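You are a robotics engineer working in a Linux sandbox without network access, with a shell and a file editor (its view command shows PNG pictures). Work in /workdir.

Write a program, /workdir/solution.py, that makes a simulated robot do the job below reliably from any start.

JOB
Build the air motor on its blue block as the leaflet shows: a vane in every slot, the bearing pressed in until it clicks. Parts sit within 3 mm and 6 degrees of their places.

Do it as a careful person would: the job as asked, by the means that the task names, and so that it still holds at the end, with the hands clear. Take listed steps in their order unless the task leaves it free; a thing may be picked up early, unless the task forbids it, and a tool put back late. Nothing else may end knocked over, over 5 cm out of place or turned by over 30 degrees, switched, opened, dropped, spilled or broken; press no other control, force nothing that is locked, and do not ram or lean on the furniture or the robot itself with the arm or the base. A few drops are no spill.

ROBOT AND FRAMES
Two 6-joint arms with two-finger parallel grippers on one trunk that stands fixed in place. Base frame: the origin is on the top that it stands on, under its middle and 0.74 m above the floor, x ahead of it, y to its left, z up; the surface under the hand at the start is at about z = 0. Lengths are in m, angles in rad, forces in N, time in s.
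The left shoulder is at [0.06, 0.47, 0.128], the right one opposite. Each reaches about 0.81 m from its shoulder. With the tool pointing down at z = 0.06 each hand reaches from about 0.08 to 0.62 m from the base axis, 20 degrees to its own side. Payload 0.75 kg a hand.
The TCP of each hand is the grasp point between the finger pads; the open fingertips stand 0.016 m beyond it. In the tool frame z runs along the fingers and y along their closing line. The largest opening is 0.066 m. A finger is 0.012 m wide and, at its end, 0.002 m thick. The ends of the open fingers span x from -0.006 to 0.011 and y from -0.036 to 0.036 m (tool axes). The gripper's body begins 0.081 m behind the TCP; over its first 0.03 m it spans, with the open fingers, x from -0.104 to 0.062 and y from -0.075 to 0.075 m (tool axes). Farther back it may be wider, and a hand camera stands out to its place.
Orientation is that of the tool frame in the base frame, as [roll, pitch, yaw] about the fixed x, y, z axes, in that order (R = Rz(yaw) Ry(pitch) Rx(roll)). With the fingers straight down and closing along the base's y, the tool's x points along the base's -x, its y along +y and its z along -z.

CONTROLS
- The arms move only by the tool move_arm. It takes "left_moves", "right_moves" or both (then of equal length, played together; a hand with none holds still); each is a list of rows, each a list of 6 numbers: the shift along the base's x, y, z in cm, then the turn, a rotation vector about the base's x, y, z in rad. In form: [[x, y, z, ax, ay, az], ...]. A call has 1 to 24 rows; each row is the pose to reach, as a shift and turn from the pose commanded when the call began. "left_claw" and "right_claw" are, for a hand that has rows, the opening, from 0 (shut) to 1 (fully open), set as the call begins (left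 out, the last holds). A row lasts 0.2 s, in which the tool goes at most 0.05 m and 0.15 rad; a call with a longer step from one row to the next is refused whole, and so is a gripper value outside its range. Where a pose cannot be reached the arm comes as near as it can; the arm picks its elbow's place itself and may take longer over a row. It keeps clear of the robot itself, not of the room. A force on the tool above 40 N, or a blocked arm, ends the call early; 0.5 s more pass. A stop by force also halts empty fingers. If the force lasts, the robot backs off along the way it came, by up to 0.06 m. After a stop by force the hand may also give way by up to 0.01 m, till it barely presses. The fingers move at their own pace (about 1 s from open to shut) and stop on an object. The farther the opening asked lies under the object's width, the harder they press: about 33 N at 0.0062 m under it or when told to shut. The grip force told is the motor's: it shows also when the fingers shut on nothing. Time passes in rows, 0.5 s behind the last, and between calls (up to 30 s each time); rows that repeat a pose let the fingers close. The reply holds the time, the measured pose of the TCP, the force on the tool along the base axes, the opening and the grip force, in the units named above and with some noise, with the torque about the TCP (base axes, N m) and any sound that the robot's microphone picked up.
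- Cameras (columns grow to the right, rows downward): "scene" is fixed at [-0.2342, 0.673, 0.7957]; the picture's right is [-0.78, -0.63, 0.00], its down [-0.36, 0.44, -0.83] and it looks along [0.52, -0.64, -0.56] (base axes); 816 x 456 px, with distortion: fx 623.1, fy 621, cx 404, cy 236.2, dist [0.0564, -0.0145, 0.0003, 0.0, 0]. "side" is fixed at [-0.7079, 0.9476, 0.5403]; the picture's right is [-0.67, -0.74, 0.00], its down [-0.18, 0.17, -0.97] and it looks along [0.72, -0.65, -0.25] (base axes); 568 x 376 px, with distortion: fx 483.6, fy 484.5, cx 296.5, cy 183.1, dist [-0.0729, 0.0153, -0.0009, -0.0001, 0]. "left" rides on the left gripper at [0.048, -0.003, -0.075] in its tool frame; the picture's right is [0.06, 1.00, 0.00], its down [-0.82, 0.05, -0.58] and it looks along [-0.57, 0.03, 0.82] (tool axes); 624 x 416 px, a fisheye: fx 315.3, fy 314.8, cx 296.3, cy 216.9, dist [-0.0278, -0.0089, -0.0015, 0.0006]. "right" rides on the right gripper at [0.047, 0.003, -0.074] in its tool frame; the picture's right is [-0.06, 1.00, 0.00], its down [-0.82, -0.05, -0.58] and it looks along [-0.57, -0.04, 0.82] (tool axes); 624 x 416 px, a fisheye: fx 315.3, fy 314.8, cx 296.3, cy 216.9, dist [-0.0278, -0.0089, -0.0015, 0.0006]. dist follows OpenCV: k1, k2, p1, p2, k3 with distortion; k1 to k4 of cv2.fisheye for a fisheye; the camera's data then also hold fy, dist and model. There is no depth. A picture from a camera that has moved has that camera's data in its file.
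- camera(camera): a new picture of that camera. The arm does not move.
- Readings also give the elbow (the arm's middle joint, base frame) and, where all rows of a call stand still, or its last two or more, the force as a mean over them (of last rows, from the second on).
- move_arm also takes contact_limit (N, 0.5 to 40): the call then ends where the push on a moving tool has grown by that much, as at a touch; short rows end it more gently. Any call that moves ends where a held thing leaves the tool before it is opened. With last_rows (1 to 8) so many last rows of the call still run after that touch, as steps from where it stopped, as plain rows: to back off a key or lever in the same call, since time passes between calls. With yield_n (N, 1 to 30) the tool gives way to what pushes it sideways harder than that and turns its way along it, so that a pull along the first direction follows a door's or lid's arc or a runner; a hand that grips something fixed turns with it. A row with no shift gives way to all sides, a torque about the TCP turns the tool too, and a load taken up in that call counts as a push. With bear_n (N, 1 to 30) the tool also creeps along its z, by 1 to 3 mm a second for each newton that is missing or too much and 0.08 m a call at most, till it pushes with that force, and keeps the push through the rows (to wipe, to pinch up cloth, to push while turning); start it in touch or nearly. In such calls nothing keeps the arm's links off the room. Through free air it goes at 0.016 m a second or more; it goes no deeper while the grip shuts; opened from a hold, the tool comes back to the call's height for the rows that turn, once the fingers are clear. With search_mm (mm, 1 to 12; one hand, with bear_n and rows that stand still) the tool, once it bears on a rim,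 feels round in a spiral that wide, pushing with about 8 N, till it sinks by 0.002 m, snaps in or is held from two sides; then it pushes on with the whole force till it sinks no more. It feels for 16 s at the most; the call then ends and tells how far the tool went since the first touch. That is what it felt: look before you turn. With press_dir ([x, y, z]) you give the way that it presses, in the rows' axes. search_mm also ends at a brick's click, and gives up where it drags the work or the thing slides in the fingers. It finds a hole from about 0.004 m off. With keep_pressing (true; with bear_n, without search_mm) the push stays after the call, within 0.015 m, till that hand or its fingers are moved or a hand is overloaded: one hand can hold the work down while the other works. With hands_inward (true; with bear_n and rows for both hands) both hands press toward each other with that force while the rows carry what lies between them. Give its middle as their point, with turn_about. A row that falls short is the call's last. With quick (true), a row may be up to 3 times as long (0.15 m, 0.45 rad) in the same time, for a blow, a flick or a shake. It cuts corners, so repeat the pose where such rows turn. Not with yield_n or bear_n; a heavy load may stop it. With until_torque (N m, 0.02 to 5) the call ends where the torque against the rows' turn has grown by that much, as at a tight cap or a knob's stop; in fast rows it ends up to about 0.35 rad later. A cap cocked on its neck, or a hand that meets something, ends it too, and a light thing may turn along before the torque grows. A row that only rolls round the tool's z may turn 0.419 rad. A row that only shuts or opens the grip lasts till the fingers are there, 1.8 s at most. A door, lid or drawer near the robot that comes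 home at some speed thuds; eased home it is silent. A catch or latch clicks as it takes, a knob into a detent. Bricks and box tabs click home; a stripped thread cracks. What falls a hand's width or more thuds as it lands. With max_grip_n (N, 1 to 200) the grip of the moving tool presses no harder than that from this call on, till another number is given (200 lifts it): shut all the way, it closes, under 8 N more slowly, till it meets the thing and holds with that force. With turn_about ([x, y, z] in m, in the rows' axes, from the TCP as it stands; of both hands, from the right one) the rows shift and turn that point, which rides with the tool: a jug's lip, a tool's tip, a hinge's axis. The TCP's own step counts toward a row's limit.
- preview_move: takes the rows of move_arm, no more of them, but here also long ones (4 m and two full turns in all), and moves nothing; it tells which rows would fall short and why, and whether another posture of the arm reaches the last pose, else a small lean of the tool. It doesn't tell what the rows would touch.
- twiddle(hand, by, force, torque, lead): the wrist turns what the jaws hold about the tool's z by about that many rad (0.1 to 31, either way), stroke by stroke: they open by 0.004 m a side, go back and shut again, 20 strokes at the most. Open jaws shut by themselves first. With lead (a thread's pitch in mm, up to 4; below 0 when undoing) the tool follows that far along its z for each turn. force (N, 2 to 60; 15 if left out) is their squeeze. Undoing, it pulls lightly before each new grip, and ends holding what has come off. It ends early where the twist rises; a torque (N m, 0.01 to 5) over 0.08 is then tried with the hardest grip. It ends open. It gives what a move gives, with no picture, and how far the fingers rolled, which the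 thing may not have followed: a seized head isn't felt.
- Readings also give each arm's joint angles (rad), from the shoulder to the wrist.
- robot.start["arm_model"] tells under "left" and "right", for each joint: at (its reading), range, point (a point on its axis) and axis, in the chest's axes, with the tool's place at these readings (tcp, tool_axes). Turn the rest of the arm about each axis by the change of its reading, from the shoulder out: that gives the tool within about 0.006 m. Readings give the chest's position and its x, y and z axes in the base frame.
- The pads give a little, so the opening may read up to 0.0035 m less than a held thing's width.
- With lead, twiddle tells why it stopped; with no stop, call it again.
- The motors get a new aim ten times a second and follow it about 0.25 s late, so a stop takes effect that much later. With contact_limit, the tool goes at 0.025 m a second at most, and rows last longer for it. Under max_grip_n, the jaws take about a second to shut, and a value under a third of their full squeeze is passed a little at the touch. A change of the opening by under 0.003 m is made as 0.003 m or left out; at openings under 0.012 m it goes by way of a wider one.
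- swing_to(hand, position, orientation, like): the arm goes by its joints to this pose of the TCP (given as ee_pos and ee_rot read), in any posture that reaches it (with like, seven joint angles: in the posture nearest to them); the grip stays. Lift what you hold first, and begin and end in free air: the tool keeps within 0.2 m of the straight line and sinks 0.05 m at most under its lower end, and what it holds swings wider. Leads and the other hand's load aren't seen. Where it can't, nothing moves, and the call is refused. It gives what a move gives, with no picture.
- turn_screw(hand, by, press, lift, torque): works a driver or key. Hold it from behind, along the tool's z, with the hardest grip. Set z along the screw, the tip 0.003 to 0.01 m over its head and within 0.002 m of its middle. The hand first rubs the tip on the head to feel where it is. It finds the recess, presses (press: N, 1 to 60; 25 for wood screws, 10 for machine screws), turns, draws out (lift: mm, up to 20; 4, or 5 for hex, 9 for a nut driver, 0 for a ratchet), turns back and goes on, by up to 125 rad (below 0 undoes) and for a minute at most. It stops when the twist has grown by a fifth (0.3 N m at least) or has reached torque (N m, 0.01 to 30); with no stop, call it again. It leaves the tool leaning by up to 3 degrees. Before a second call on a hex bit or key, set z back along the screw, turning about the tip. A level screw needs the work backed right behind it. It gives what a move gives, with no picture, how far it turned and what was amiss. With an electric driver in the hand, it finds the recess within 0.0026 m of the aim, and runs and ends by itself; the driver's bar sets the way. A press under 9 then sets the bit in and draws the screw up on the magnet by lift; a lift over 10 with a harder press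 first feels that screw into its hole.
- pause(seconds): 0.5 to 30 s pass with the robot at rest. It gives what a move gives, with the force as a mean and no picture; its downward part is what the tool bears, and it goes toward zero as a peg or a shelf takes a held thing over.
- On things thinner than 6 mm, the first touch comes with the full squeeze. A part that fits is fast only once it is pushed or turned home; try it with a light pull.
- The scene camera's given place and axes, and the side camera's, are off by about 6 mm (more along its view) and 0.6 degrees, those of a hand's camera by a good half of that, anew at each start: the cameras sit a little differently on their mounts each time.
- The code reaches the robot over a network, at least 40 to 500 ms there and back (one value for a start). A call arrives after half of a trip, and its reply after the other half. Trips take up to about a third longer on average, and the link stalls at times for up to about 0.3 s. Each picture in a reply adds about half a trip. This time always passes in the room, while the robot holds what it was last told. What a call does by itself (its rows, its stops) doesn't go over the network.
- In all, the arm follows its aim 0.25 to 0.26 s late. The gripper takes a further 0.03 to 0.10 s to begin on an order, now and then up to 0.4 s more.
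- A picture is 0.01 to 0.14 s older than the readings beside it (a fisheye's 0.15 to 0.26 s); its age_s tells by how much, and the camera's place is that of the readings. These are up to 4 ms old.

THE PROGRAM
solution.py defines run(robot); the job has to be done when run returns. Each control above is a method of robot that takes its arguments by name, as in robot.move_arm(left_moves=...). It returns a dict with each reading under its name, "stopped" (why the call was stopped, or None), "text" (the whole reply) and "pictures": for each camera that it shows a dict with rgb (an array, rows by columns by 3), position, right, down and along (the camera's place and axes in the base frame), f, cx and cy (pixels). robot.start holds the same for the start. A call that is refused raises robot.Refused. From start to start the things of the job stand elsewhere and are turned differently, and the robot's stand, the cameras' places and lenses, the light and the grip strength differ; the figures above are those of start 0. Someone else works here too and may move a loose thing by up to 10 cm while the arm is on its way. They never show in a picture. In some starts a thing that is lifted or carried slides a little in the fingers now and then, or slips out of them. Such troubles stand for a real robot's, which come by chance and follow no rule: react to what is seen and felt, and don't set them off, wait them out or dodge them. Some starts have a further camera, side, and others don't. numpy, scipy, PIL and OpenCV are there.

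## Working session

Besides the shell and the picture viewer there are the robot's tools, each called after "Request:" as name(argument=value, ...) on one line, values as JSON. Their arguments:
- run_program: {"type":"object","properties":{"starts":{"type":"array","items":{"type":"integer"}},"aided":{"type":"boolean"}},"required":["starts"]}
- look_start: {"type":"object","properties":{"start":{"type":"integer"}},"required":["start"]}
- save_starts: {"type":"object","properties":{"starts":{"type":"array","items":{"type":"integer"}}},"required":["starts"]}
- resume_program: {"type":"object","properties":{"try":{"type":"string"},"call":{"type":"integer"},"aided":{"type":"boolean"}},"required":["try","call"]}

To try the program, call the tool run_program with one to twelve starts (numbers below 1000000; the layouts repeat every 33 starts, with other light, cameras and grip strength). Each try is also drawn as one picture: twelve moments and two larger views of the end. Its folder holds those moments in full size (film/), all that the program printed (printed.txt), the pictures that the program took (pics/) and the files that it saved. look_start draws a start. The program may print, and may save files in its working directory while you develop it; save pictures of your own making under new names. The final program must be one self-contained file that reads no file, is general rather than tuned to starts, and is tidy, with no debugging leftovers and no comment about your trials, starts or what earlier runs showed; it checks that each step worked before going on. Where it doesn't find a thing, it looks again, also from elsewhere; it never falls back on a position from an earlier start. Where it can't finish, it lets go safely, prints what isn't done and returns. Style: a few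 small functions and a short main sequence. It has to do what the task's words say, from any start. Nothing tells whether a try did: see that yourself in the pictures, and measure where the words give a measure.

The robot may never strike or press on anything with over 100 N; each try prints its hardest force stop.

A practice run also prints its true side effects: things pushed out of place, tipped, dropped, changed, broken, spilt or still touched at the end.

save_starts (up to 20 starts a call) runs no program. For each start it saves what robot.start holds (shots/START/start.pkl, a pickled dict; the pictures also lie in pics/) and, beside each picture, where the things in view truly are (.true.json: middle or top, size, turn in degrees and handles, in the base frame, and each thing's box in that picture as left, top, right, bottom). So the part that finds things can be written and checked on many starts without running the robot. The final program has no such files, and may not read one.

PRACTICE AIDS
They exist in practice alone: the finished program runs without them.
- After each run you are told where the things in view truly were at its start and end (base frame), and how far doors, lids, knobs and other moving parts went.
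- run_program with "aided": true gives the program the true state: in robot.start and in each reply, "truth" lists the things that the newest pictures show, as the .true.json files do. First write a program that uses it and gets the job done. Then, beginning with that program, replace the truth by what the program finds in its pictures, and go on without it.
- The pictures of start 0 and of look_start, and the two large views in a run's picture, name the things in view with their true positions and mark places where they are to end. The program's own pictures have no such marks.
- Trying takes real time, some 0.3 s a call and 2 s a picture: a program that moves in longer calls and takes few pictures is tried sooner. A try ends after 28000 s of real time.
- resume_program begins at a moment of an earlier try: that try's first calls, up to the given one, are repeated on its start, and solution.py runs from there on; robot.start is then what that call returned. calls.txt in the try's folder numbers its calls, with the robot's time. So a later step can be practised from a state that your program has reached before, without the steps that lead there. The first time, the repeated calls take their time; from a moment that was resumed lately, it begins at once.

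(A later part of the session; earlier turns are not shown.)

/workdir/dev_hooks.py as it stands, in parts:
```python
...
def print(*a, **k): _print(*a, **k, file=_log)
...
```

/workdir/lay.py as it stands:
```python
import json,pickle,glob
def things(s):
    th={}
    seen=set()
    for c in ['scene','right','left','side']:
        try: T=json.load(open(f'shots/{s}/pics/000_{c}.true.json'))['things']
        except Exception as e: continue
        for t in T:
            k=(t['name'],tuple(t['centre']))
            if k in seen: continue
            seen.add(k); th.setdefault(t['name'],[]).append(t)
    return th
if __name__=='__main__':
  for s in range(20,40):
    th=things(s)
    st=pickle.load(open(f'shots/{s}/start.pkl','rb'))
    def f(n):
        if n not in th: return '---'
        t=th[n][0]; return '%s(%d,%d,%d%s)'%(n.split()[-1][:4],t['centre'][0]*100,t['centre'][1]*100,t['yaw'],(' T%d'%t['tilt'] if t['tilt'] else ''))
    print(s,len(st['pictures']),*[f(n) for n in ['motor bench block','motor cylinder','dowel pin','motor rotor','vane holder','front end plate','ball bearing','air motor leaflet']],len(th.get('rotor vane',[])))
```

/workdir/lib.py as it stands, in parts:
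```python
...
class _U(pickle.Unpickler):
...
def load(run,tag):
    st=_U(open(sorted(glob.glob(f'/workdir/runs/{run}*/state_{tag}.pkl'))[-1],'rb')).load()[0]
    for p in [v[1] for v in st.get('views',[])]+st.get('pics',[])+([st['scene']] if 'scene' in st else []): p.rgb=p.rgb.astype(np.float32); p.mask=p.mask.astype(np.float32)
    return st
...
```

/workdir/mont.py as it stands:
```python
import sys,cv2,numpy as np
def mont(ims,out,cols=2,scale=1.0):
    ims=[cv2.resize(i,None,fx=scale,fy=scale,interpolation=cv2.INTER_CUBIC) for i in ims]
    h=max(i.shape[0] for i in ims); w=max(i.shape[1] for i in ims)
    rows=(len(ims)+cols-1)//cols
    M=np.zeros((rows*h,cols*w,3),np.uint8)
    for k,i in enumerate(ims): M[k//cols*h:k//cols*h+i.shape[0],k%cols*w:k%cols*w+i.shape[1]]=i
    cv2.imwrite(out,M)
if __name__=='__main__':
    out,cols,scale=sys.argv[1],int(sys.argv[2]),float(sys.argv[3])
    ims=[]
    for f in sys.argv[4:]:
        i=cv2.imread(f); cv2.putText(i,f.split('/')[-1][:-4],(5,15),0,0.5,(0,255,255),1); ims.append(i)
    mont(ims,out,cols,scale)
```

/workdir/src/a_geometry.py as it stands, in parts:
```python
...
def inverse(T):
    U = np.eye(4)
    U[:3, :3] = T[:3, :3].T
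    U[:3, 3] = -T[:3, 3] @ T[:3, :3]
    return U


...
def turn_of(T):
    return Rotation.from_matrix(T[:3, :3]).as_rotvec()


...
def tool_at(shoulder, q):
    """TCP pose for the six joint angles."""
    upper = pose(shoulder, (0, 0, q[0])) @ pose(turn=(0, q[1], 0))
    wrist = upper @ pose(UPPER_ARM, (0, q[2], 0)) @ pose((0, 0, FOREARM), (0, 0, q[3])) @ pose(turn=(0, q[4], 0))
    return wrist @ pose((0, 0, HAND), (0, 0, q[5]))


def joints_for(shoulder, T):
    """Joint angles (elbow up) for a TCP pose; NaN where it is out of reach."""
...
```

```bash
cd /workdir && for r in runs/03[6-9]* runs/04[01]*; do echo == $r; grep -hE ' push |placed pin' $r/log.txt | sed -E 's/(\[[0-9]+ c[0-9]+\])+//; s/ +/ /g; s/\[ /[/g; s/, /,/g' | cut -c1-130; done
```

```text
== runs/036_start3
 placed pin [0.36 0.08 3.32 19.13 0.04] [(136,129),(49,47)] ['pin [0 25 56] -147/1',[]]
 placed pin [0.26 -0.33 2.26 13.54 0.06] [(136,126),(47,42)] ['pin [0 25 55] -89/1',[]]
 placed pin [-0.13 -0.13 3.21 6.59 0.05] [(134,127),(49,46)] ['pin [0 25 56] -27/0',[]]
 placed pin [-0.32 -0.15 3.09 5.31 -0.03] [(137,131),(49,46)] ['pin [0 25 56] 36/0',[]]
== runs/037_start3
 placed pin [0.11 -0.06 0.86 82.07 0.28] [(120,101),(47,43)] ['pin [-1 22 56] -151/5',[]]
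== runs/038_start3
== runs/039_start19
 push [0.53 0.42 8.84 2.73 -2.17] [-1.0,-0.6,6.9] pin [1 25 61] -120/0
 push [0.39 -0.38 8.73 3.39 1.56] [-14.3,16.1,2.2] pin [0 26 61] -120/1
 push [0.33 -0.18 5.16 2.62 0.09] [5.3,-7.1,9.7] pin [0 25 57] -120/1
 push [0.36 -0.06 4.67 3.48 3.33] [-8.8,10.4,3.8] pin [0 25 57] -120/1
 push [0.33 -0.07 4.71 3.48 -1.76] [-3.3,4.4,9.2] pin [0 25 57] -120/1
 push [0.37 -0.15 4.63 3.52 -2.31] [-0.2,0.6,12.1] pin [0 25 57] -120/1
 push [0.35 -0.11 3.96 1.79 -3.41] [-10.6,9.9,10.2] pin [0 25 56] -120/1
 push [0.36 -0.2 3.92 0.85 2.57] [-2.3,4.6,13.2] pin [0 26 56] -120/1
 push [0.38 -0.26 3.88 0.79 3.01] [-0.4,1.0,16.4] pin [0 26 56] -120/1
 push [0.38 -0.43 3.45 2.12 4.52] [0.1,0.4,18.2] pin [0 26 56] -120/1
 push [0.37 -0.35 1.8 1.77 4.21] [-0.3,0.8,18.3] pin [0 26 54] -118/1
 push [0.33 -0.31 -0.96 1.25 -0.07] [-1.3,2.0,19.5] pin [0 26 51] -120/1
 placed pin [0.19 -0.19 -1.16 17.28 -0.04] [(131,120),(45,36)] ['pin [0 26 51] -120/1',[]]
== runs/039_start2
 push [-0.09 -0.16 9.27 1.79 0.38] [1.5,2.5,6.0] pin [-1 24 61] 150/0
 push [-0.09 -0.06 8.38 5.27 0.33] [3.2,6.5,9.8] pin [-1 24 61] 150/0
 push [-0.13 -0.07 8.18 5.58 -0.17] [-1.8,-2.8,8.6] pin [-1 24 60] 150/0
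 push [-0.13 -0.08 7.89 5.5 -0.09] [-1.3,-2.1,11.1] pin [0 24 60] 150/0
 push [-0.48 -0.22 6.04 5.24 -2.76] [-0.1,2.6,12.0] pin [0 24 58] 150/0
 push [-0.39 -0.1 4.19 4.15 3.39] [-1.8,0.4,12.8] pin [0 24 57] 150/0
 push [-0.33 -0.09 4.09 4.48 4.18] [0.0,3.0,15.3] pin [0 24 56] 150/0
 push [-0.3 -0.16 2.92 5.58 1.72] [-15.4,-19.3,11.8] pin [0 24 55] 150/1
 push [0.25 -0.68 2.33 1.81 -2.15] [-14.4,-19.1,13.6] pin [0 25 55] 150/3
 push [0.56 -0.35 -1.82 5.76 2.32] [2.2,5.0,15.4] pin [-1 25 51] 150/3
 placed pin [0.03 0.02 -1.28 36.51 0. ] [(91,83),(24,24)] ['pin [-1 25 51] 150/3',[]]
== runs/039_start20
 push [-0.1 -0.07 10.2 0.75 -1.25] [0.2,-0.1,6.8] pin [0 25 62] 149/0
 push [-0.14 -0.07 9.04 4.33 3.97] [0.9,2.7,12.6] pin [0 25 61] 149/0
 push [-0.32 0.02 8.58 6.11 6.02] [-0.5,2.3,13.1] pin [0 25 61] 149/0
 push [-0.16 0.17 7.92 5.57 0.27] [-3.0,-4.5,10.4] pin [0 25 60] 149/1
 push [-0.17 0.12 5.75 3.81 0.37] [-1.2,-1.6,13.3] pin [0 25 58] 149/0
 push [-0.21 0.07 4.26 3.97 -2.31] [-2.9,-1.7,16.8] pin [0 25 57] 149/0
 push [-0.43 0.17 4.07 6.33 -1.3 ] [-3.8,-1.9,20.4] pin [1 24 57] 149/0
 push [-0.48 0.19 3.96 2.23 4.19] [-4.7,-3.6,19.5] pin [1 24 56] 149/0
 push [-0.6 0.3 3.2 2.16 4.59] [-7.2,-7.6,21.3] pin [1 24 55] 149/0
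 push [-0.59 0.34 1.21 0.89 1.77] [-5.5,-6.7,20.4] pin [1 24 53] 149/1
 push [-0.64 0.45 -0.74 2.36 -3.72] [-3.1,-3.9,22.2] pin [1 24 52] 148/1
 placed pin [-0.32 0.18 -0.32 5.42 0.07] [(100,92),(34,34)] ['pin [1 24 52] 148/1',[]]
== runs/039_start5
 push [0.1 0.01 8.88 4.38 0.34] [0.6,-2.5,4.9] pin [0 25 61] -179/1
 push [0.24 0.09 8.44 4.34 4.28] [3.4,-6.0,11.0] pin [-1 25 61] -179/1
 push [0.22 0.15 7.09 3.56 -1.1 ] [1.2,-1.1,8.2] pin [-1 25 60] -179/1
 push [0.29 0.15 6.59 3.79 -3.03] [1.9,-4.8,11.4] pin [-1 25 59] -179/0
 push [0.25 0.19 6.29 6.28 1.05] [1.4,-3.8,11.8] pin [-1 25 59] -179/0
 push [0.51 0.13 6.2 2.68 3.98] [-8.6,18.8,4.6] pin [-1 25 59] -179/1
 push [0.26 0.27 0.08 4.3 1.65] [6.5,-14.3,14.1] pin [-1 25 53] -179/0
 placed pin [0.2 0.06 0.6 6.14 -0. ] [(132,122),(47,40)] ['pin [-1 25 53] -179/0',[]]
== runs/040_start2
 push [0.55 -0.42 10.51 5.95 1.57] [1.2,2.9,7.2] pin [0 24 61] -176/1
 push [0.37 -0.66 10.2 4.84 4.68] [-4.9,-3.7,8.7] pin [0 24 61] -176/1
 push [0.38 -0.64 10.19 6.24 3.06] [-2.8,0.8,10.3] pin [0 24 61] -176/1
 push [0.24 -0.53 9.03 9.25 0.98] [-1.2,4.7,11.1] pin [0 24 59] -176/1
 push [0.14 -0.81 7.86 3.8 -5.85] [-12.0,-12.7,7.7] pin [0 24 58] -176/1
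 push [-0.24 -0.47 5.55 4.06 3.12] [-0.5,10.7,14.1] pin [1 24 56] -175/2
 push [-0.31 -0.41 5.28 5.37 4.83] [-1.4,10.1,15.9] pin [1 24 56] -175/2
 push [-0.28 -0.31 4.97 6.99 1.82] [-5.5,0.2,13.4] pin [1 24 55] -175/2
 push [-0.32 -0.34 4.38 7.59 2.46] [-4.0,1.6,15.6] pin [1 24 55] -175/2
 push [-0.62 -0.45 3.26 9.52 -4.97] [-13.0,-14.7,13.7] pin [1 24 54] -175/3
 push [-0.27 -0.88 0.41 7.42 2.95] [-4.5,-0.9,16.7] pin [1 24 51] -175/3
 placed pin [-0.12 0.14 -0.35 18.87 0.01] [(60,47),(19,19)] ['pin [1 24 51] -175/3',[]]
== runs/041_start19
 push [0.34 0.14 8.73 2.6 3.67] [1.7,-2.4,4.7] pin [1 25 62] -150/1
 push [0.36 0. 8.33 2.21 -3.69] [-1.4,1.2,6.8] pin [0 25 61] -150/1
 push [0.49 -0.08 7.48 5.27 -1.37] [-9.4,9.5,5.3] pin [0 25 61] -150/1
 push [0.53 -0.02 7.37 4.22 1.53] [-4.8,3.8,8.2] pin [0 25 61] -150/0
 push [0.56 -0.14 7.32 4.68 3.13] [-3.3,3.9,10.9] pin [0 25 60] -150/0
 push [0.32 0.1 4.97 1.72 -3.9 ] [-3.4,4.3,8.0] pin [0 25 58] -150/0
 push [0.52 -0. 3.24 4.24 5.72] [-8.8,11.2,8.9] pin [0 25 57] -149/0
 push [0.49 -0. 3.19 3.7 5.87] [-6.7,7.2,10.2] pin [0 25 56] -149/0
 push [0.38 -0.22 3.15 7.68 -9.24] [-1.0,0.7,14.7] pin [0 26 56] -150/1
 push [0.44 -0.2 2.43 8.59 3.93] [2.3,-0.4,17.0] pin [0 26 56] -149/1
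 push [0.4 -0.08 0.12 0.86 -2.54] [-1.5,3.0,16.9] pin [0 25 53] -150/0
 placed pin [-0.15 -0.2 0.4 6.89 -0. ] [(132,121),(45,35)] ['pin [0 25 53] -150/0',[]]
```

```bash
cd /workdir && cat > t17.py <<'E'
from lib import *
from lib import _U
import sys
def jac(sh,q):
    T=tool_at(sh,q); J=[]
    for d in np.eye(6)*1e-5:
        U=tool_at(sh,q+d); J.append([*((U-T)[:3,3]/1e-5),*(turn_of(U@inverse(T))/1e-5)])
    return np.array(J)
for r in ('043_start1','041_start19','040_start2','039_start20','039_start5'):
    run=sorted(glob.glob('runs/'+r+'*'))[-1]; D=[]
    prev=None
    for f in sorted(glob.glob(run+'/tr_*.pkl'))[:150]:
        st=_U(open(f,'rb')).load()[0]; a=st['arm']
        q=a.joints; e=joints_for(a.shoulder,a.command)-q
        tau=jac(a.shoulder,q)@np.array([*a.reply[a.side+'_ft_force'],*a.reply[a.side+'_moment']])
        if prev and prev[0]==a.side and np.abs(prev[1]-q).max()<0.05: D.append((e-prev[2],tau-prev[3]))
        prev=(a.side,q,e,tau)
    D=np.array(D); E,T=D[:,0],D[:,1]
    k=-(E*T).sum(0)/(E*E).sum(0)
    print(r,len(D),'K',k,'corr',np.array([np.corrcoef(E[:,i],T[:,i])[0,1] for i in range(6)]),'sd e',E.std(0)*1e3, 'K rev', -(T*T).sum(0)/(E*T).sum(0))
E
python t17.py
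```

```text
043_start1 41 K [ 91.54  87.99 378.95  24.36 -40.58   8.47] corr [-0.37 -0.04 -0.86 -0.39  0.13 -0.72] sd e [2.3  2.71 7.31 4.38 4.58 5.67] K rev [  633.52  3821.92   508.87   145.76 -2345.33    16.43]
041_start19 58 K [ -3.36 102.5   94.16  19.41 -16.22   2.51] corr [ 0.01 -0.33 -0.35 -0.4   0.12 -0.2 ] sd e [0.95 3.95 3.4  3.05 3.59 4.06] K rev [-66898.71    626.4     970.03    114.3   -1236.1      62.01]
040_start2 27 K [ -0.92  30.77 172.56  19.74 -34.19  -0.26] corr [ 0.01 -0.07 -0.55 -0.2   0.12  0.06] sd e [2.95 4.08 9.07 7.04 4.28 8.29] K rev [-136812.25    3416.94     572.41     493.47   -2853.4      -85.17]
039_start20 79 K [ 41.32 205.4   60.68   6.76  11.32   0.43] corr [-0.17 -0.48 -0.23 -0.17 -0.18 -0.06] sd e [2.   3.28 5.47 4.76 5.03 5.57] K rev [1459.52  769.34  938.45  231.05  341.52  121.1 ]
039_start5 19 K [-63.72  91.24 328.8   23.05 113.44   1.4 ] corr [ 0.18 -0.12 -0.5  -0.25 -0.2  -0.17] sd e [1.35 2.84 5.4  3.01 3.64 4.62] K rev [-2030.34  7141.86  1327.99   271.18  2685.69    48.8 ]
```

```bash
cd /workdir && cat >> t17.py <<'E'
run='runs/043_start1'
for f in sorted(glob.glob(run+'/tr_*.pkl')):
    st=_U(open(f,'rb')).load()[0]; a=st['arm']
    q=a.joints; e=joints_for(a.shoulder,a.command)-q
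    tau=jac(a.shoulder,q)@np.array([*a.reply[a.side+'_ft_force'],*a.reply[a.side+'_moment']])
    if int(f[-7:-4])<195 or int(f[-7:-4])>254: print(f[-7:-4],np.round(e*1e3).astype(int),-tau, a.way.astype(int))
E
python t17.py | tail -n +6
```

```text
109 [ 3  9  2  1 -5  5] [0.13 2.28 2.19 0.22 0.43 0.08] [ 1  1  1  1 -1  1]
111 [ 4 11 -3 -1  2  7] [0.2  2.4  2.63 0.19 0.69 0.04] [ 1  1  1  1 -1  1]
114 [ 2 14 -8 -1  6  3] [0.16 2.39 2.43 0.12 0.58 0.06] [ 1  1  1  1 -1  1]
117 [  1 -27 -20   1  10   0] [ 0.03 -3.64 -2.91  0.07 -0.37  0.04] [ 1 -1 -1  1  1  1]
120 [ -6   6   9   9 -16 -10] [-0.21  2.14  2.25  0.1   0.35  0.02] [ 1  1  1 -1 -1  1]
122 [ -5   7   3  12 -10 -11] [ 0.16  2.21  2.46  0.27  0.58 -0.  ] [ 1  1  1 -1 -1  1]
124 [ -4   6   6  10 -14  -7] [ 0.08  2.19  2.38  0.2   0.5  -0.03] [ 1  1  1 -1 -1  1]
126 [ -3   5   8   9 -18  -9] [-0.47  2.77  2.42  0.02  0.29  0.  ] [ 1  1  1 -1 -1  1]
128 [ -4   5  14  11 -24 -10] [-0.59  5.56  4.92  0.18  0.74  0.03] [ 1  1  1 -1 -1  1]
130 [ -6   6   8  18 -14 -14] [ 0.04  5.19  5.19  0.42  1.13 -0.04] [ 1  1  1 -1 -1  1]
132 [ -7  14   3  26 -10 -14] [ 0.67  3.53  1.56  0.52 -0.23  0.06] [ 1  1  1  1 -1  1]
134 [ -6  14  -9  25 -11 -12] [ 0.77  2.04 -2.4   0.29 -2.76  0.04] [ 1  1 -1  1  1  1]
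136 [ -3  17  10  22 -16 -11] [-0.12  7.99  6.31  0.68  0.84  0.06] [ 1  1  1  1 -1  1]
138 [ -4  21  10  18 -16 -15] [ 0.46  7.92  6.    0.68  0.52 -0.02] [ 1  1  1 -1 -1  1]
140 [ -4  25  10  19 -17 -17] [ 0.36  6.59  3.29  0.37 -0.54 -0.08] [ 1  1  1 -1 -1 -1]
142 [ -5  30   7  22 -13 -11] [ 0.58  7.03  3.59  0.58 -0.36  0.07] [ 1  1  1 -1 -1  1]
144 [ -5  36   4  29  -9 -20] [ 0.33  9.3   6.56  0.84  0.33 -0.01] [ 1  1  1  1 -1 -1]
146 [ -4  37 -10  29  -6 -13] [ 1.    5.3  -1.46  0.45 -3.18  0.06] [ 1  1 -1  1  1 -1]
148 [ -3  37   9  28 -12 -10] [0.67 9.9  7.17 1.   0.53 0.04] [ 1  1  1  1 -1  1]
152 [-12   4 -60  33  61 -34] [ 0.2  -2.43 -2.31 -0.11 -0.37  0.  ] [ 1 -1 -1  1  1 -1]
154 [ -9  40 -49  24  60 -26] [-0.41  2.62  2.25 -0.04  0.23 -0.02] [ 1  1  1 -1 -1  1]
163 [ -4  40 -47  11  63 -12] [ 0.28  2.54  2.5   0.21  0.43 -0.  ] [ 1  1  1 -1 -1  1]
165 [ -1  38 -45   8  62 -14] [ 0.12  1.8   1.66  0.11  0.33 -0.  ] [ 1  1  1 -1 -1  1]
168 [ -4  40 -53  18  67 -17] [0.51 2.09 2.23 0.35 0.45 0.01] [ 1  1  1 -1 -1  1]
171 [ -9  43 -48  20  60 -22] [-0.66  6.08  4.42  0.17  0.29  0.02] [-1  1  1  1 -1 -1]
173 [ -7  45 -47  19  60 -11] [-0.44  7.15  5.59  0.32  0.56  0.03] [-1  1  1  1 -1  1]
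175 [ -5  48 -46  20  63 -15] [-0.36  7.65  6.72  0.3   1.21 -0.03] [-1  1  1  1 -1  1]
177 [  3  52 -45  23  65 -21] [ 1.33  6.34  5.18  0.84  0.69 -0.09] [ 1  1  1  1 -1 -1]
179 [  3  56 -46  28  70 -15] [0.66 8.34 7.56 0.88 1.51 0.02] [ 1  1  1  1 -1  1]
181 [  5  62 -49  31  73 -17] [1.41 7.   4.06 1.1  0.05 0.05] [ 1  1  1  1 -1 -1]
183 [  6  67 -50  33  73 -10] [ 2.2   7.13  2.77  1.37 -0.95  0.13] [ 1  1  1  1 -1  1]
185 [  8  71 -51  36  71 -17] [ 1.71  8.26  4.38  1.31 -0.59  0.11] [ 1  1  1  1 -1  1]
187 [  9  70 -52  31  69 -14] [ 2.26  6.82  0.87  1.22 -2.09  0.09] [ 1  1  1  1 -1 -1]
191 [ -2   5 -67  12  73 -12] [-0.08 -2.61 -1.3  -0.07  0.09 -0.01] [ 1 -1 -1  1  1 -1]
193 [  0  42 -58   9  69 -10] [-0.08  2.39  2.24  0.11  0.45  0.  ] [ 1  1  1  1 -1  1]
255 [  -5   75 -105   23  141  -35] [-0.01  1.76  2.11  0.14  0.5   0.02] [ 1  1  1 -1 -1  1]
258 [ -9  73 -98  37 134 -46] [ 0.41  7.35  6.83  0.52  1.52 -0.01] [ 1  1  1 -1 -1  1]
261 [  -8   98 -103   45  134  -50] [-0.07 12.08  6.46  0.64 -0.79  0.12] [-1  1  1  1 -1 -1]
265 [  -6   36 -118   28  150  -40] [-0.69 -1.99  0.24 -0.16  0.74  0.05] [-1 -1 -1  1  1 -1]
267 [  -4   71 -116   20  157  -32] [0.39 2.17 2.28 0.2  0.58 0.01] [ 1  1  1 -1 -1  1]
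```

```bash
cd /workdir && grep -hE 'press|bear' runs/03[45]*/log.txt | sed -E 's/(\[[0-9]+ c[0-9]+\])+//; s/ +/ /g' | cut -c1-200 | tail -20; grep -h "plan pin" runs/039*/log.txt runs/04*/log.txt | cut -c1-150; sed -n '125,152p' runs/043_start1/calls.txt | tr '\n' ';'; grep -E '^\(1(4[3-9]|5[0-3]),' runs/043_start1/moves.txt
```

```text
plan bearing right 1.6 lean 0.15 [ 0.17 0.42 1.72 -0.05 0.87 0.54] [ 0.92 0.13 1.83 -0. 1.04 0.28]
 settle bearing [-1.75 -3.16 10.32 14.4 1.01] [(78, 78)] [ 0.73 0.7 0.1 1.02 1.02 60.13]
 settle bearing [-0.29 0.23 0.45 5.66 -0.57] [(78, 77)] [ 0.6 0.58 0.1 1.03 1.03 60.27]
 held 77 73 [-0.5 -0.1 -0.4] [ 0. -4. 0.] [ 0.22 0.05 0.39 6.24 10.03 12.37] [('bearing', [512, -398, 43], 157.0, 1)]
 peek bearing 77 73 [-0.11 0.03 0.11 4.22 0.2 ] [ 0.24 0.05 0.43 5.96 9.53 13.21] [('bearing', [356, -183, 130], -147.0, 0)] 
 settle bearing [ 1.42 -0.28 10.9 4.79 -3.15] [(74, 70), (7, 7), (37, 31), (13, 11), (67, 63), (77, 72)] [0. 0. 0. 0. 0. 0.]
 settle bearing [-0.94 0.21 -0.57 2.33 -2.63] [(72, 68), (7, 7), (37, 32), (0, 0), (61, 56), (77, 76)] [0. 0. 0. 0. 0. 0.]
 settle bearing [ 0.04 0.78 -0.73 1.58 2.55] [(73, 71), (7, 7), (37, 31), (0, 0), (61, 55), (77, 73)] [0. 0. 0. 0. 0. 0.]
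 settle bearing [ 0.26 -0.27 -0.01 2.32 1.22] [(74, 71), (7, 7), (37, 33), (0, 0), (63, 60), (77, 72)] [0. 0. 0. 0. 0. 0.]
 lower bearing 16.0 [ 0.09 0.04 -0.74 2.88 1.72] 1.2 [(72, 69), (7, 7), (37, 32), (0, 0), (60, 45), (77, 73)] [('bearing', [304, -149, 101], -147.0, 1)]
 lower bearing 10.0 [ 0.03 -0.02 -0.2 0.65 2.7 ] 1.4 [(72, 66), (7, 7), (37, 29), (14, 9), (62, 39), (72, 69)] [('bearing', [304, -149, 95], -147.0, 0)]
 lower bearing 6.0 [0.01 0.02 0.67 0.54 2.97] 1.2 [(70, 65), (7, 7), (37, 32), (16, 13), (60, 39), (64, 59)] [('bearing', [304, -149, 92], -147.0, 0)]
 placed bearing 0.004 [('bearing', [304, -149, 89], -148.0, 3)]
 press 6 [-0.35 0.22 -6.32 1.78 1.49] [2.1, 1.1, 10.4] [('bearing', [304, -149, 86], -148.0, 3)] [] ['stopped', 'text', 'time_s', 'left_ee_pos', 'left_ee_rot', 'left_ft_force', 'left_mean force', 'lef
 press 12 [-0.16 0.54 -6.63 5.72 1.68] [1.4, 0.8, 16.0] [('bearing', [305, -149, 86], -148.0, 3)] [] ['stopped', 'text', 'time_s', 'left_ee_pos', 'left_ee_rot', 'left_ft_force', 'left_mean force', 'le
 press 18 [ 0.49 1.51 -6.83 13.69 2. ] [-1.7, -1.8, 20.2] [('bearing', [305, -148, 85], -148.0, 0)] ['heard: snap'] ['stopped', 'text', 'time_s', 'left_ee_pos', 'left_ee_rot', 'left_ft_force', 'left_m
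 press 24 [ 1.21 2.62 -6.83 24.74 0.43] [-2.7, -3.5, 30.7] [('bearing', [305, -148, 85], -148.0, 0)] [] ['stopped', 'text', 'time_s', 'left_ee_pos', 'left_ee_rot', 'left_ft_force', 'left_mean force', 
 press 30 [ 1.35 2.92 -6.82 29.74 0.63] [-4.4, -6.6, 36.7] [('bearing', [305, -148, 85], -148.0, 0)] [] ['stopped', 'text', 'time_s', 'left_ee_pos', 'left_ee_rot', 'left_ft_force', 'left_mean force', 
 pressed bearing 0.003 [('bearing', [304, -148, 85], -148.0, 0)]
 pressed bearing 0.003 [('bearing', [304, -148, 85], -148.0, 0)]
plan pin left 0.58 lean 0.15 [-1.17 -0.19  2.45 -0.07  0.75  0.2 ] [-0.83  0.7   1.06  0.09  1.48 -2.18]
plan pin right 2.16 lean 0.6 [ 1.2   0.89  0.88  0.08  0.78 -0.17] [ 0.97  0.67  1.22 -0.48  1.62  2.19]
plan pin right 1.89 lean 0.6 [ 1.29  0.95  0.78 -0.03  0.83 -0.08] [ 1.03  0.14  2.1  -0.81  0.96  1.84]
plan pin left 0.37 lean 0.15 [-0.99  0.15  2.03  0.02  0.84 -0.18] [-1.17  0.71  1.04  0.13  1.44 -1.6 ]
plan pin right 3.15 lean 0.75 [ 1.19  0.81  1.1   0.14  0.49 -0.23] [ 1.07  0.52  1.55 -0.76  1.32  1.99]
plan pin left 0.99 lean 0.15 [-1.17 -0.19  2.45 -0.07  0.75  0.2 ] [-0.84  0.64  1.16  0.12  1.37 -1.68]
plan pin left 0.04 lean 0.15 [-1.06  0.42  1.61 -0.03  0.96  0.08] [-1.25  0.38  1.59 -0.17  1.13  1.28]
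plan pin left 0.18 lean 0.15 [-1.25  0.37  1.63 -0.17  1.06  1.03] [-1.25  0.37  1.63 -0.17  1.06  1.03]
plan pin left 0.22 lean 0.15 [-1.25  0.36  1.64 -0.18  1.05  1.03] [-1.25  0.36  1.64 -0.18  1.05  1.03]
plan pin left 0.22 lean 0.15 [-1.26  0.36  1.64 -0.17  1.05  1.02] [-1.26  0.36  1.64 -0.17  1.05  1.02]
125 329.2 s move_arm;126 329.5 s camera;127 330.9 s move_arm;128 331.1 s camera;129 332.5 s move_arm;130 332.8 s camera;131 334.2 s move_arm;132 334.5 s camera;133 335.8 s move_arm;134 336.1 s camera;135 337.5 s move_arm;136 337.8 s camera;137 339.1 s move_arm;138 339.4 s camera;139 340.8 s move_arm;140 341.1 s camera;141 342.5 s move_arm;142 342.8 s camera;143 344.1 s move_arm;144 344.4 s camera;145 345.8 s move_arm;146 346.1 s camera;147 347.4 s move_arm;148 347.7 s camera;149 349.9 s move_arm;150 352.1 s move_arm;151 353.9 s move_arm;152 354.2 s camera;(143, 'left', 2, 344.1, [1.246, 0.386, 0.0, 1.613, 0.192, 1.087, -1.304], [0.3, -3.2, 21.1], [0.43, 0.21, -0.1], False)
(145, 'left', 2, 345.8, [1.246, 0.391, 0.0, 1.604, 0.188, 1.098, -1.299], [-6.6, 16.1, 13.8], [-0.18, -0.02, 0.09], False)
(147, 'left', 2, 347.4, [1.246, 0.391, 0.0, 1.613, 0.188, 1.087, -1.311], [-0.3, -4.4, 22.2], [0.43, 0.14, -0.04], False)
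(149, 'left', 2, 349.9, [1.246, 0.391, 0.0, 1.613, 0.188, 1.086, -1.311], [-1.4, 4.0, -1.7], [-0.27, -0.17, 0.06], False)
(150, 'left', 7, 352.1, [1.237, 0.344, 0.0, 1.588, 0.185, 1.145, -1.306], [-0.4, 1.7, -7.1], [-0.33, -0.06, 0.04], False)
(151, 'left', 2, 353.9, [1.237, 0.34, 0.0, 1.587, 0.183, 1.152, -1.306], [-1.3, 2.7, -5.8], [-0.29, -0.07, 0.05], False)
(153, 'left', 22, 359.6, [1.323, 0.278, 0.0, 1.684, 0.188, 1.052, -1.232], [1.4, -1.7, 6.5], [0.35, 0.01, -0.07], False)
```

```bash
cd /workdir && python - <<'E'
import json,glob
d=json.load(open(glob.glob('shots/0/pics/000_scene.true.json')[0]))
for t in (d if isinstance(d,list) else d.get('things',d)):
    if t['name']!='rotor vane': print(t)
E
grep -hoE "pin', \[[-0-9, ]+\]|pin \[[-0-9 ]+\] " runs/0[23]*_start0/log.txt runs/040*/log.txt runs/041*/log.txt| uniq -c | tail -40
```

```text
{'name': 'motor bench block', 'centre': [0.304, -0.149, 0.017], 'size': [0.12, 0.11, 0.034], 'yaw': 176.0, 'tilt': 0, 'foot_top_z': [0.0, 0.034], 'box': [415, 254, 496, 315]}
{'name': 'motor cylinder', 'centre': [0.36, -0.007, 0.023], 'size': [0.058, 0.058, 0.045], 'yaw': 37.0, 'tilt': 0, 'foot_top_z': [0.0, 0.045], 'box': [373, 287, 403, 324]}
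{'name': 'dowel pin', 'centre': [0.164, 0.082, 0.039], 'size': [0.004, 0.004, 0.068], 'yaw': -120.0, 'tilt': 0, 'foot_top_z': [0.005, 0.073], 'box': [442, 358, 447, 384]}
{'name': 'motor rotor', 'centre': [0.117, -0.018, 0.042], 'size': [0.04, 0.04, 0.083], 'yaw': -88.0, 'tilt': 0, 'foot_top_z': [0.0, 0.083], 'box': [488, 332, 514, 373]}
{'name': 'front end plate', 'centre': [0.127, -0.32, 0.006], 'size': [0.058, 0.058, 0.012], 'yaw': 47.0, 'tilt': 0, 'foot_top_z': [0.0, 0.012], 'box': [559, 270, 588, 292]}
{'name': 'ball bearing', 'centre': [0.512, -0.399, 0.004], 'size': [0.028, 0.028, 0.008], 'yaw': 157.0, 'tilt': 0, 'foot_top_z': [0.0, 0.008], 'box': [439, 201, 451, 210]}
{'name': 'vane holder', 'centre': [0.3, -0.374, 0.009], 'size': [0.224, 0.046, 0.018], 'yaw': -67.0, 'tilt': 0, 'foot_top_z': [0.0, 0.018], 'box': [495, 209, 531, 272]}
{'name': 'fuse stand', 'centre': [0.275, 0.74, 0.007], 'size': [0.18, 0.05, 0.014], 'yaw': 0.0, 'tilt': 0, 'foot_top_z': [0.0, 0.014]}
{'name': 'air motor leaflet', 'centre': [0.565, -0.068, 0.133], 'size': [0.42, 0.193, 0.265], 'yaw': -88.0, 'tilt': 0, 'foot_top_z': [0.0, 0.265], 'box': [220, 109, 427, 319]}
      1 pin', [303, -177, 64]
      1 pin', [304, -174, 61]
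      1 pin', [304, -172, 58]
      1 pin', [302, -187, 66]
      1 pin', [302, -187, 54]
      1 pin', [302, -190, 64]
      1 pin', [303, -189, 54]
      1 pin', [301, -189, 66]
      1 pin', [302, -188, 54]
      1 pin', [164, 82, 75]
      1 pin', [303, -174, 61]
      3 pin', [303, -174, 54]
      3 pin [ 0 24 61] 
      1 pin [ 0 24 59] 
      1 pin [ 0 24 58] 
      2 pin [ 1 24 56] 
      2 pin [ 1 24 55] 
      1 pin [ 1 24 54] 
      2 pin [ 1 24 51] 
      1 pin', [396, -148, 50]
      3 pin', [395, -149, 50]
      1 pin [ 0 26 50] 
      1 pin [ 1 25 62] 
      3 pin [ 0 25 61] 
      1 pin [ 0 25 60] 
      1 pin [ 0 25 58] 
      1 pin [ 0 25 57] 
      1 pin [ 0 25 56] 
      2 pin [ 0 26 56] 
      3 pin [ 0 25 53] 
     12 pin [ 0 26 53] 
      1 pin', [420, 96, 53]
      8 pin [ 0 26 53] 
      1 pin', [420, 96, 53]
      4 pin [ 0 26 53] 
      4 pin [ 0 25 53] 
      1 pin', [420, 96, 53]
      8 pin [ 0 25 53] 
      1 pin', [420, 96, 53]
      1 pin [ 0 25 53] 
```

View /workdir/runs/043_start1/film.png

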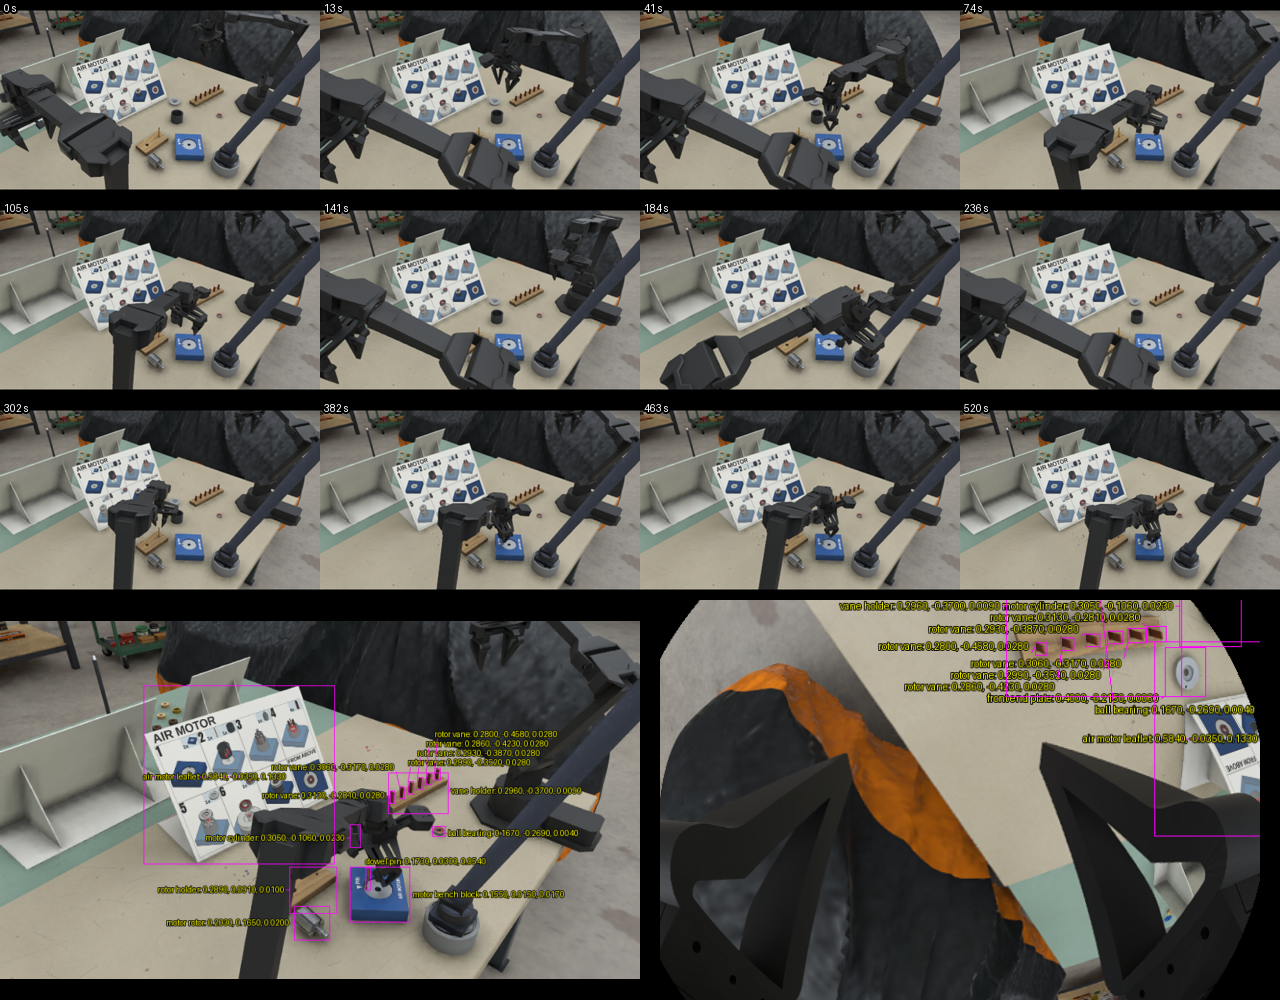

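```bash
cd /workdir && ls runs | head -12; ls runs/001*/pics | head -30; ls v old pics | head -60
```

```text
003_start0
004_start0
005_start0
006_start0
006_start26
006_start5
007_start0
008_start5
009_start0
010_start0
011_start0
012_start0
old:
base.py
core.py
dbg.py
fits.pkl
kin.py
t1.py
t2.py
t3.py
t4.py
t5.py
t6.py
t7.py
t8.py
t9.py
vis.py

pics:

v:
a.png
b.png
m0.png
m1.png
m2.png
p1.txt
p2.txtls: cannot access 'runs/001*/pics': No such file or directory
```

```bash
cd /workdir && for r in runs/003* runs/004* runs/005*; do echo $r; ls $r/pics/*.png | wc -l; done; python mont.py v/a.png 6 0.33 $(ls runs/003*/pics/*.png runs/004*/pics/*.png | head -42)
```

```text
runs/003_start0
5
runs/004_start0
15
runs/005_start0
4
```

View /workdir/v/a.png

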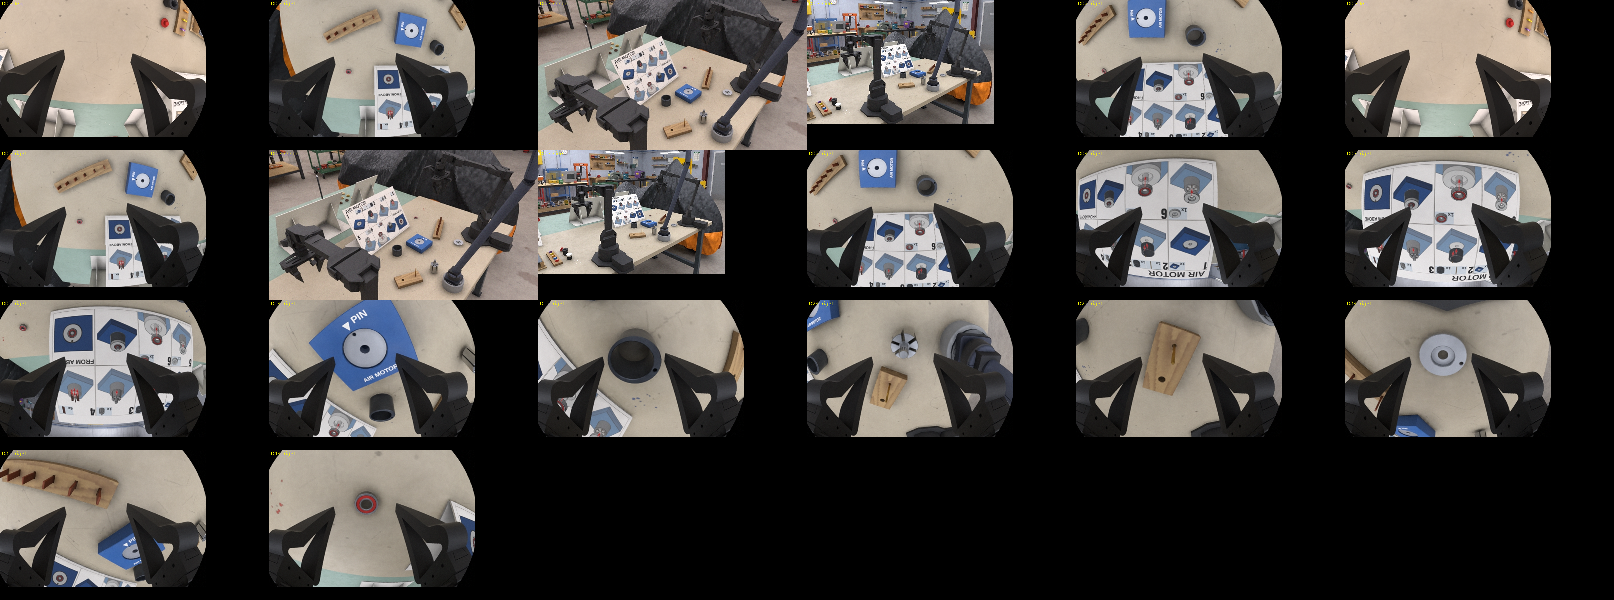

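```bash
cd /workdir && ls runs/004*/pics/*.png; python - <<'E'
import cv2,glob
from mont import mont
f=sorted(glob.glob('runs/004*/pics/*.png'))[5:8]
a,b,c=[cv2.imread(x) for x in f]
ims=[a[50:190,40:440],b[50:190,40:500],c[40:190,130:530],b[200:340,200:400],c[190:340,150:400],a[200:330,200:400]]
ims=[cv2.resize(cv2.rotate(i,cv2.ROTATE_180),None,fx=3.2,fy=3.2,interpolation=cv2.INTER_LANCZOS4) for i in ims]
import numpy as np
W=1500
rows=[np.pad(i,((0,0),(0,W-i.shape[1]),(0,0))) for i in ims[:3]]
cv2.imwrite('v/a.png',np.vstack(rows))
mont(ims[3:],'v/b.png',2,1)
E
```

```text
runs/004_start0/pics/000_left.png
runs/004_start0/pics/000_right.png
runs/004_start0/pics/000_scene.png
runs/004_start0/pics/000_side.png
runs/004_start0/pics/002_right.png
runs/004_start0/pics/004_right.png
runs/004_start0/pics/007_right.png
runs/004_start0/pics/009_right.png
runs/004_start0/pics/014_right.png
runs/004_start0/pics/019_right.png
runs/004_start0/pics/024_right.png
runs/004_start0/pics/029_right.png
runs/004_start0/pics/034_right.png
runs/004_start0/pics/039_right.png
runs/004_start0/pics/044_right.png
```

View /workdir/v/a.png

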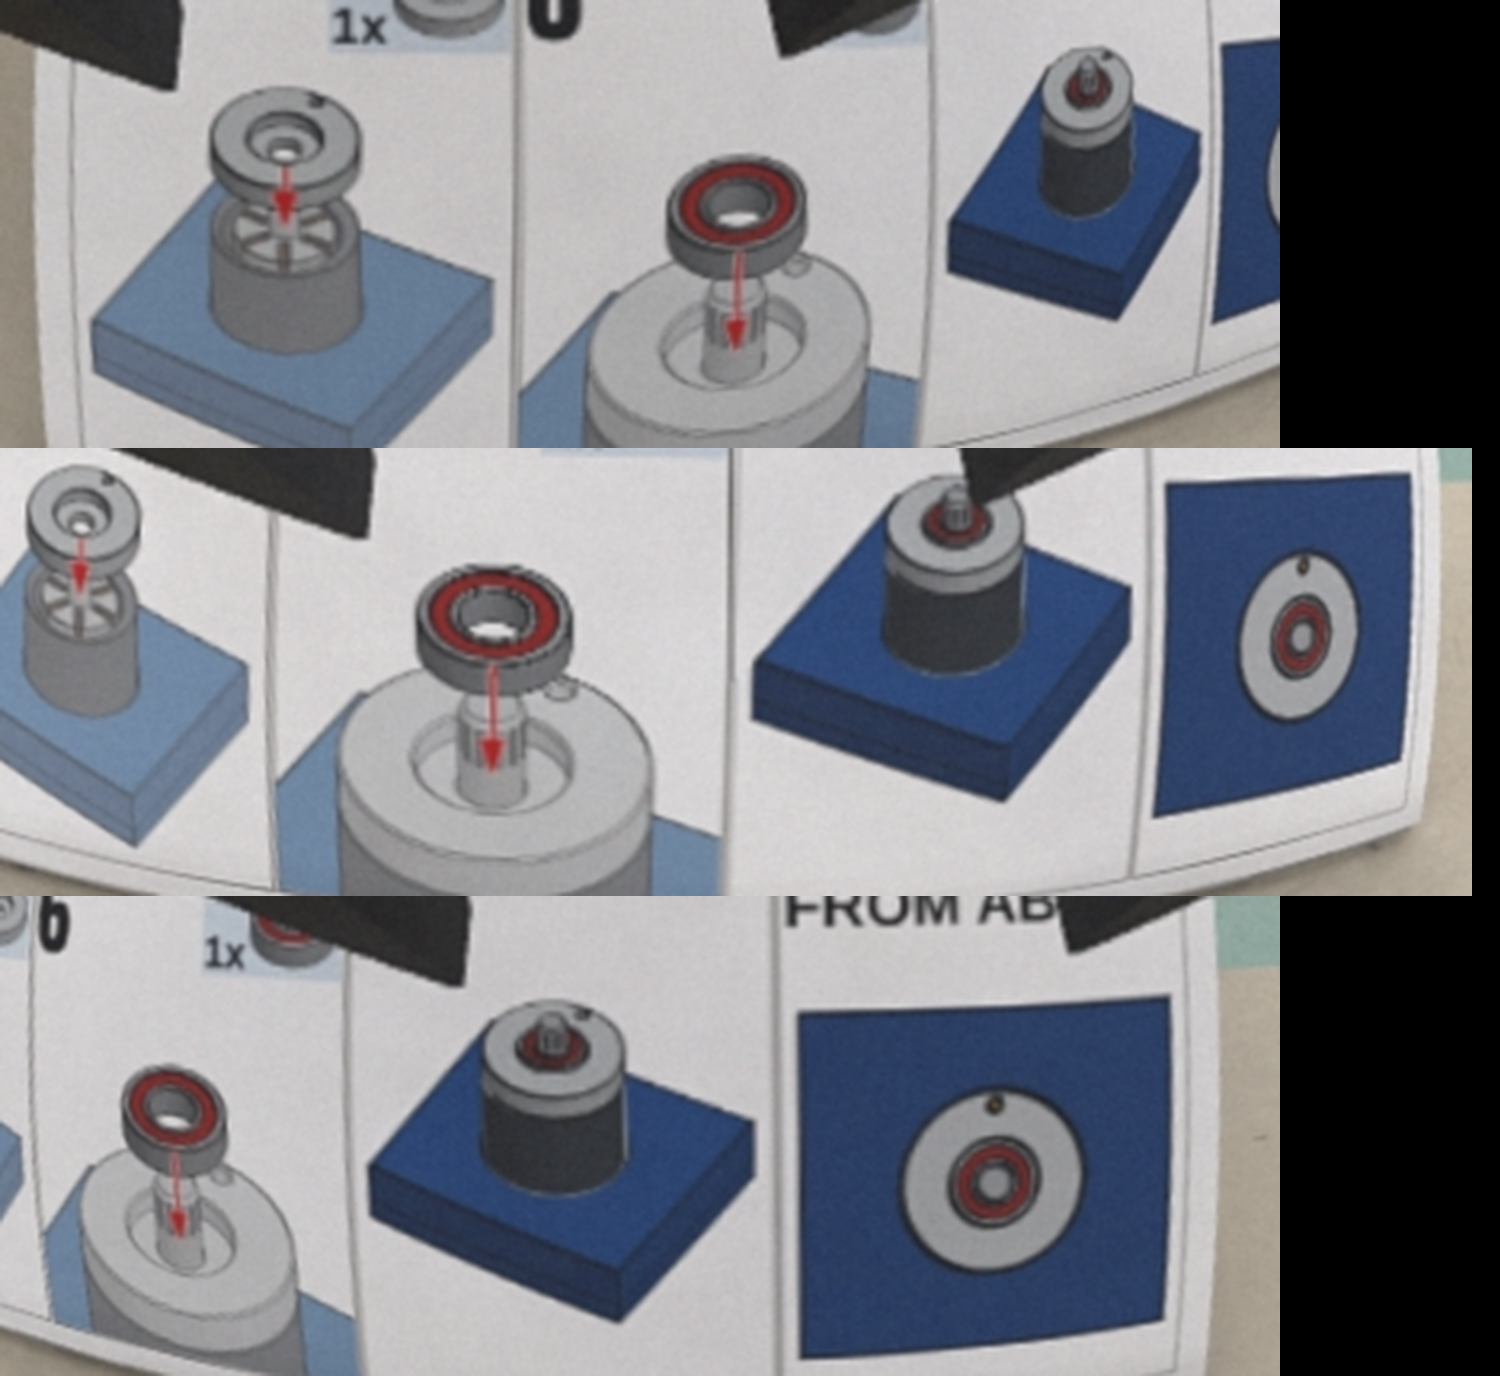

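View /workdir/v/b.png

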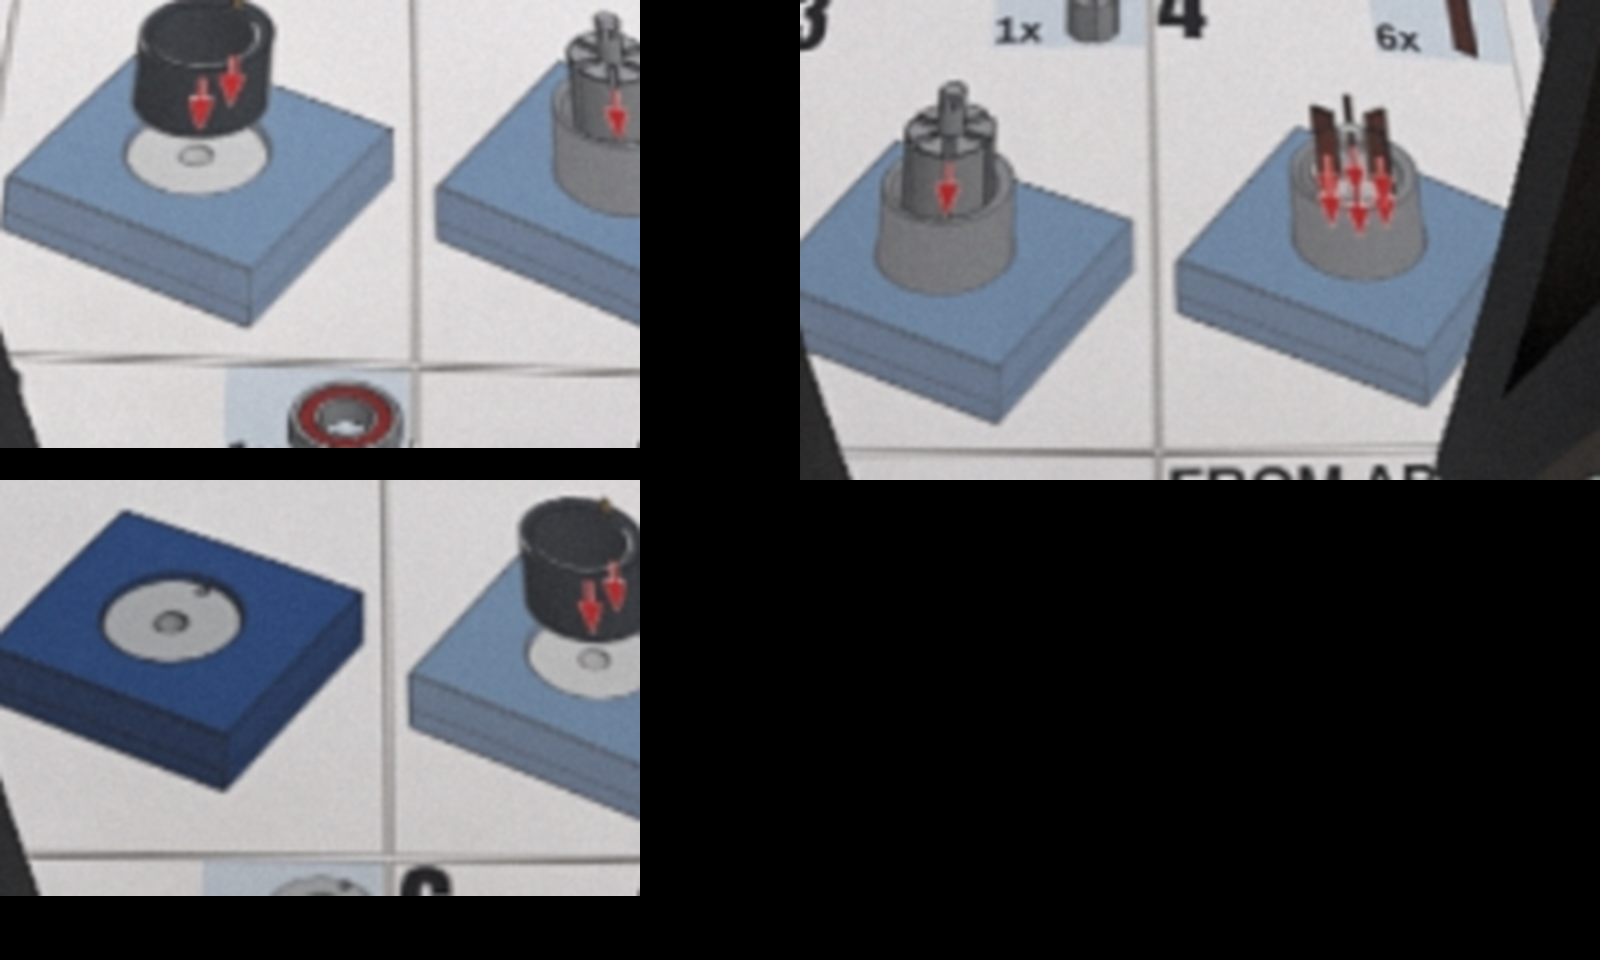

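```bash
cd /workdir && python - <<'E'
import cv2,glob,numpy as np
from mont import mont
f=sorted(glob.glob('runs/004*/pics/*.png'))[5:8]
a,b,c=[cv2.imread(x) for x in f]
def z(im,cx,cy,r=16):
    i=cv2.rotate(im[cy-r:cy+r,cx-r:cx+r],cv2.ROTATE_180).astype(np.float32)
    i=(i-i.min())/(i.max()-i.min())*255
    return cv2.resize(i.astype(np.uint8),None,fx=14,fy=14,interpolation=cv2.INTER_LANCZOS4)
mont([z(a,440-249,190-83),z(b,500-175,190-75),z(c,530-182,190-37)],'v/a.png',3,1)
E
```

```text
(no output)
```

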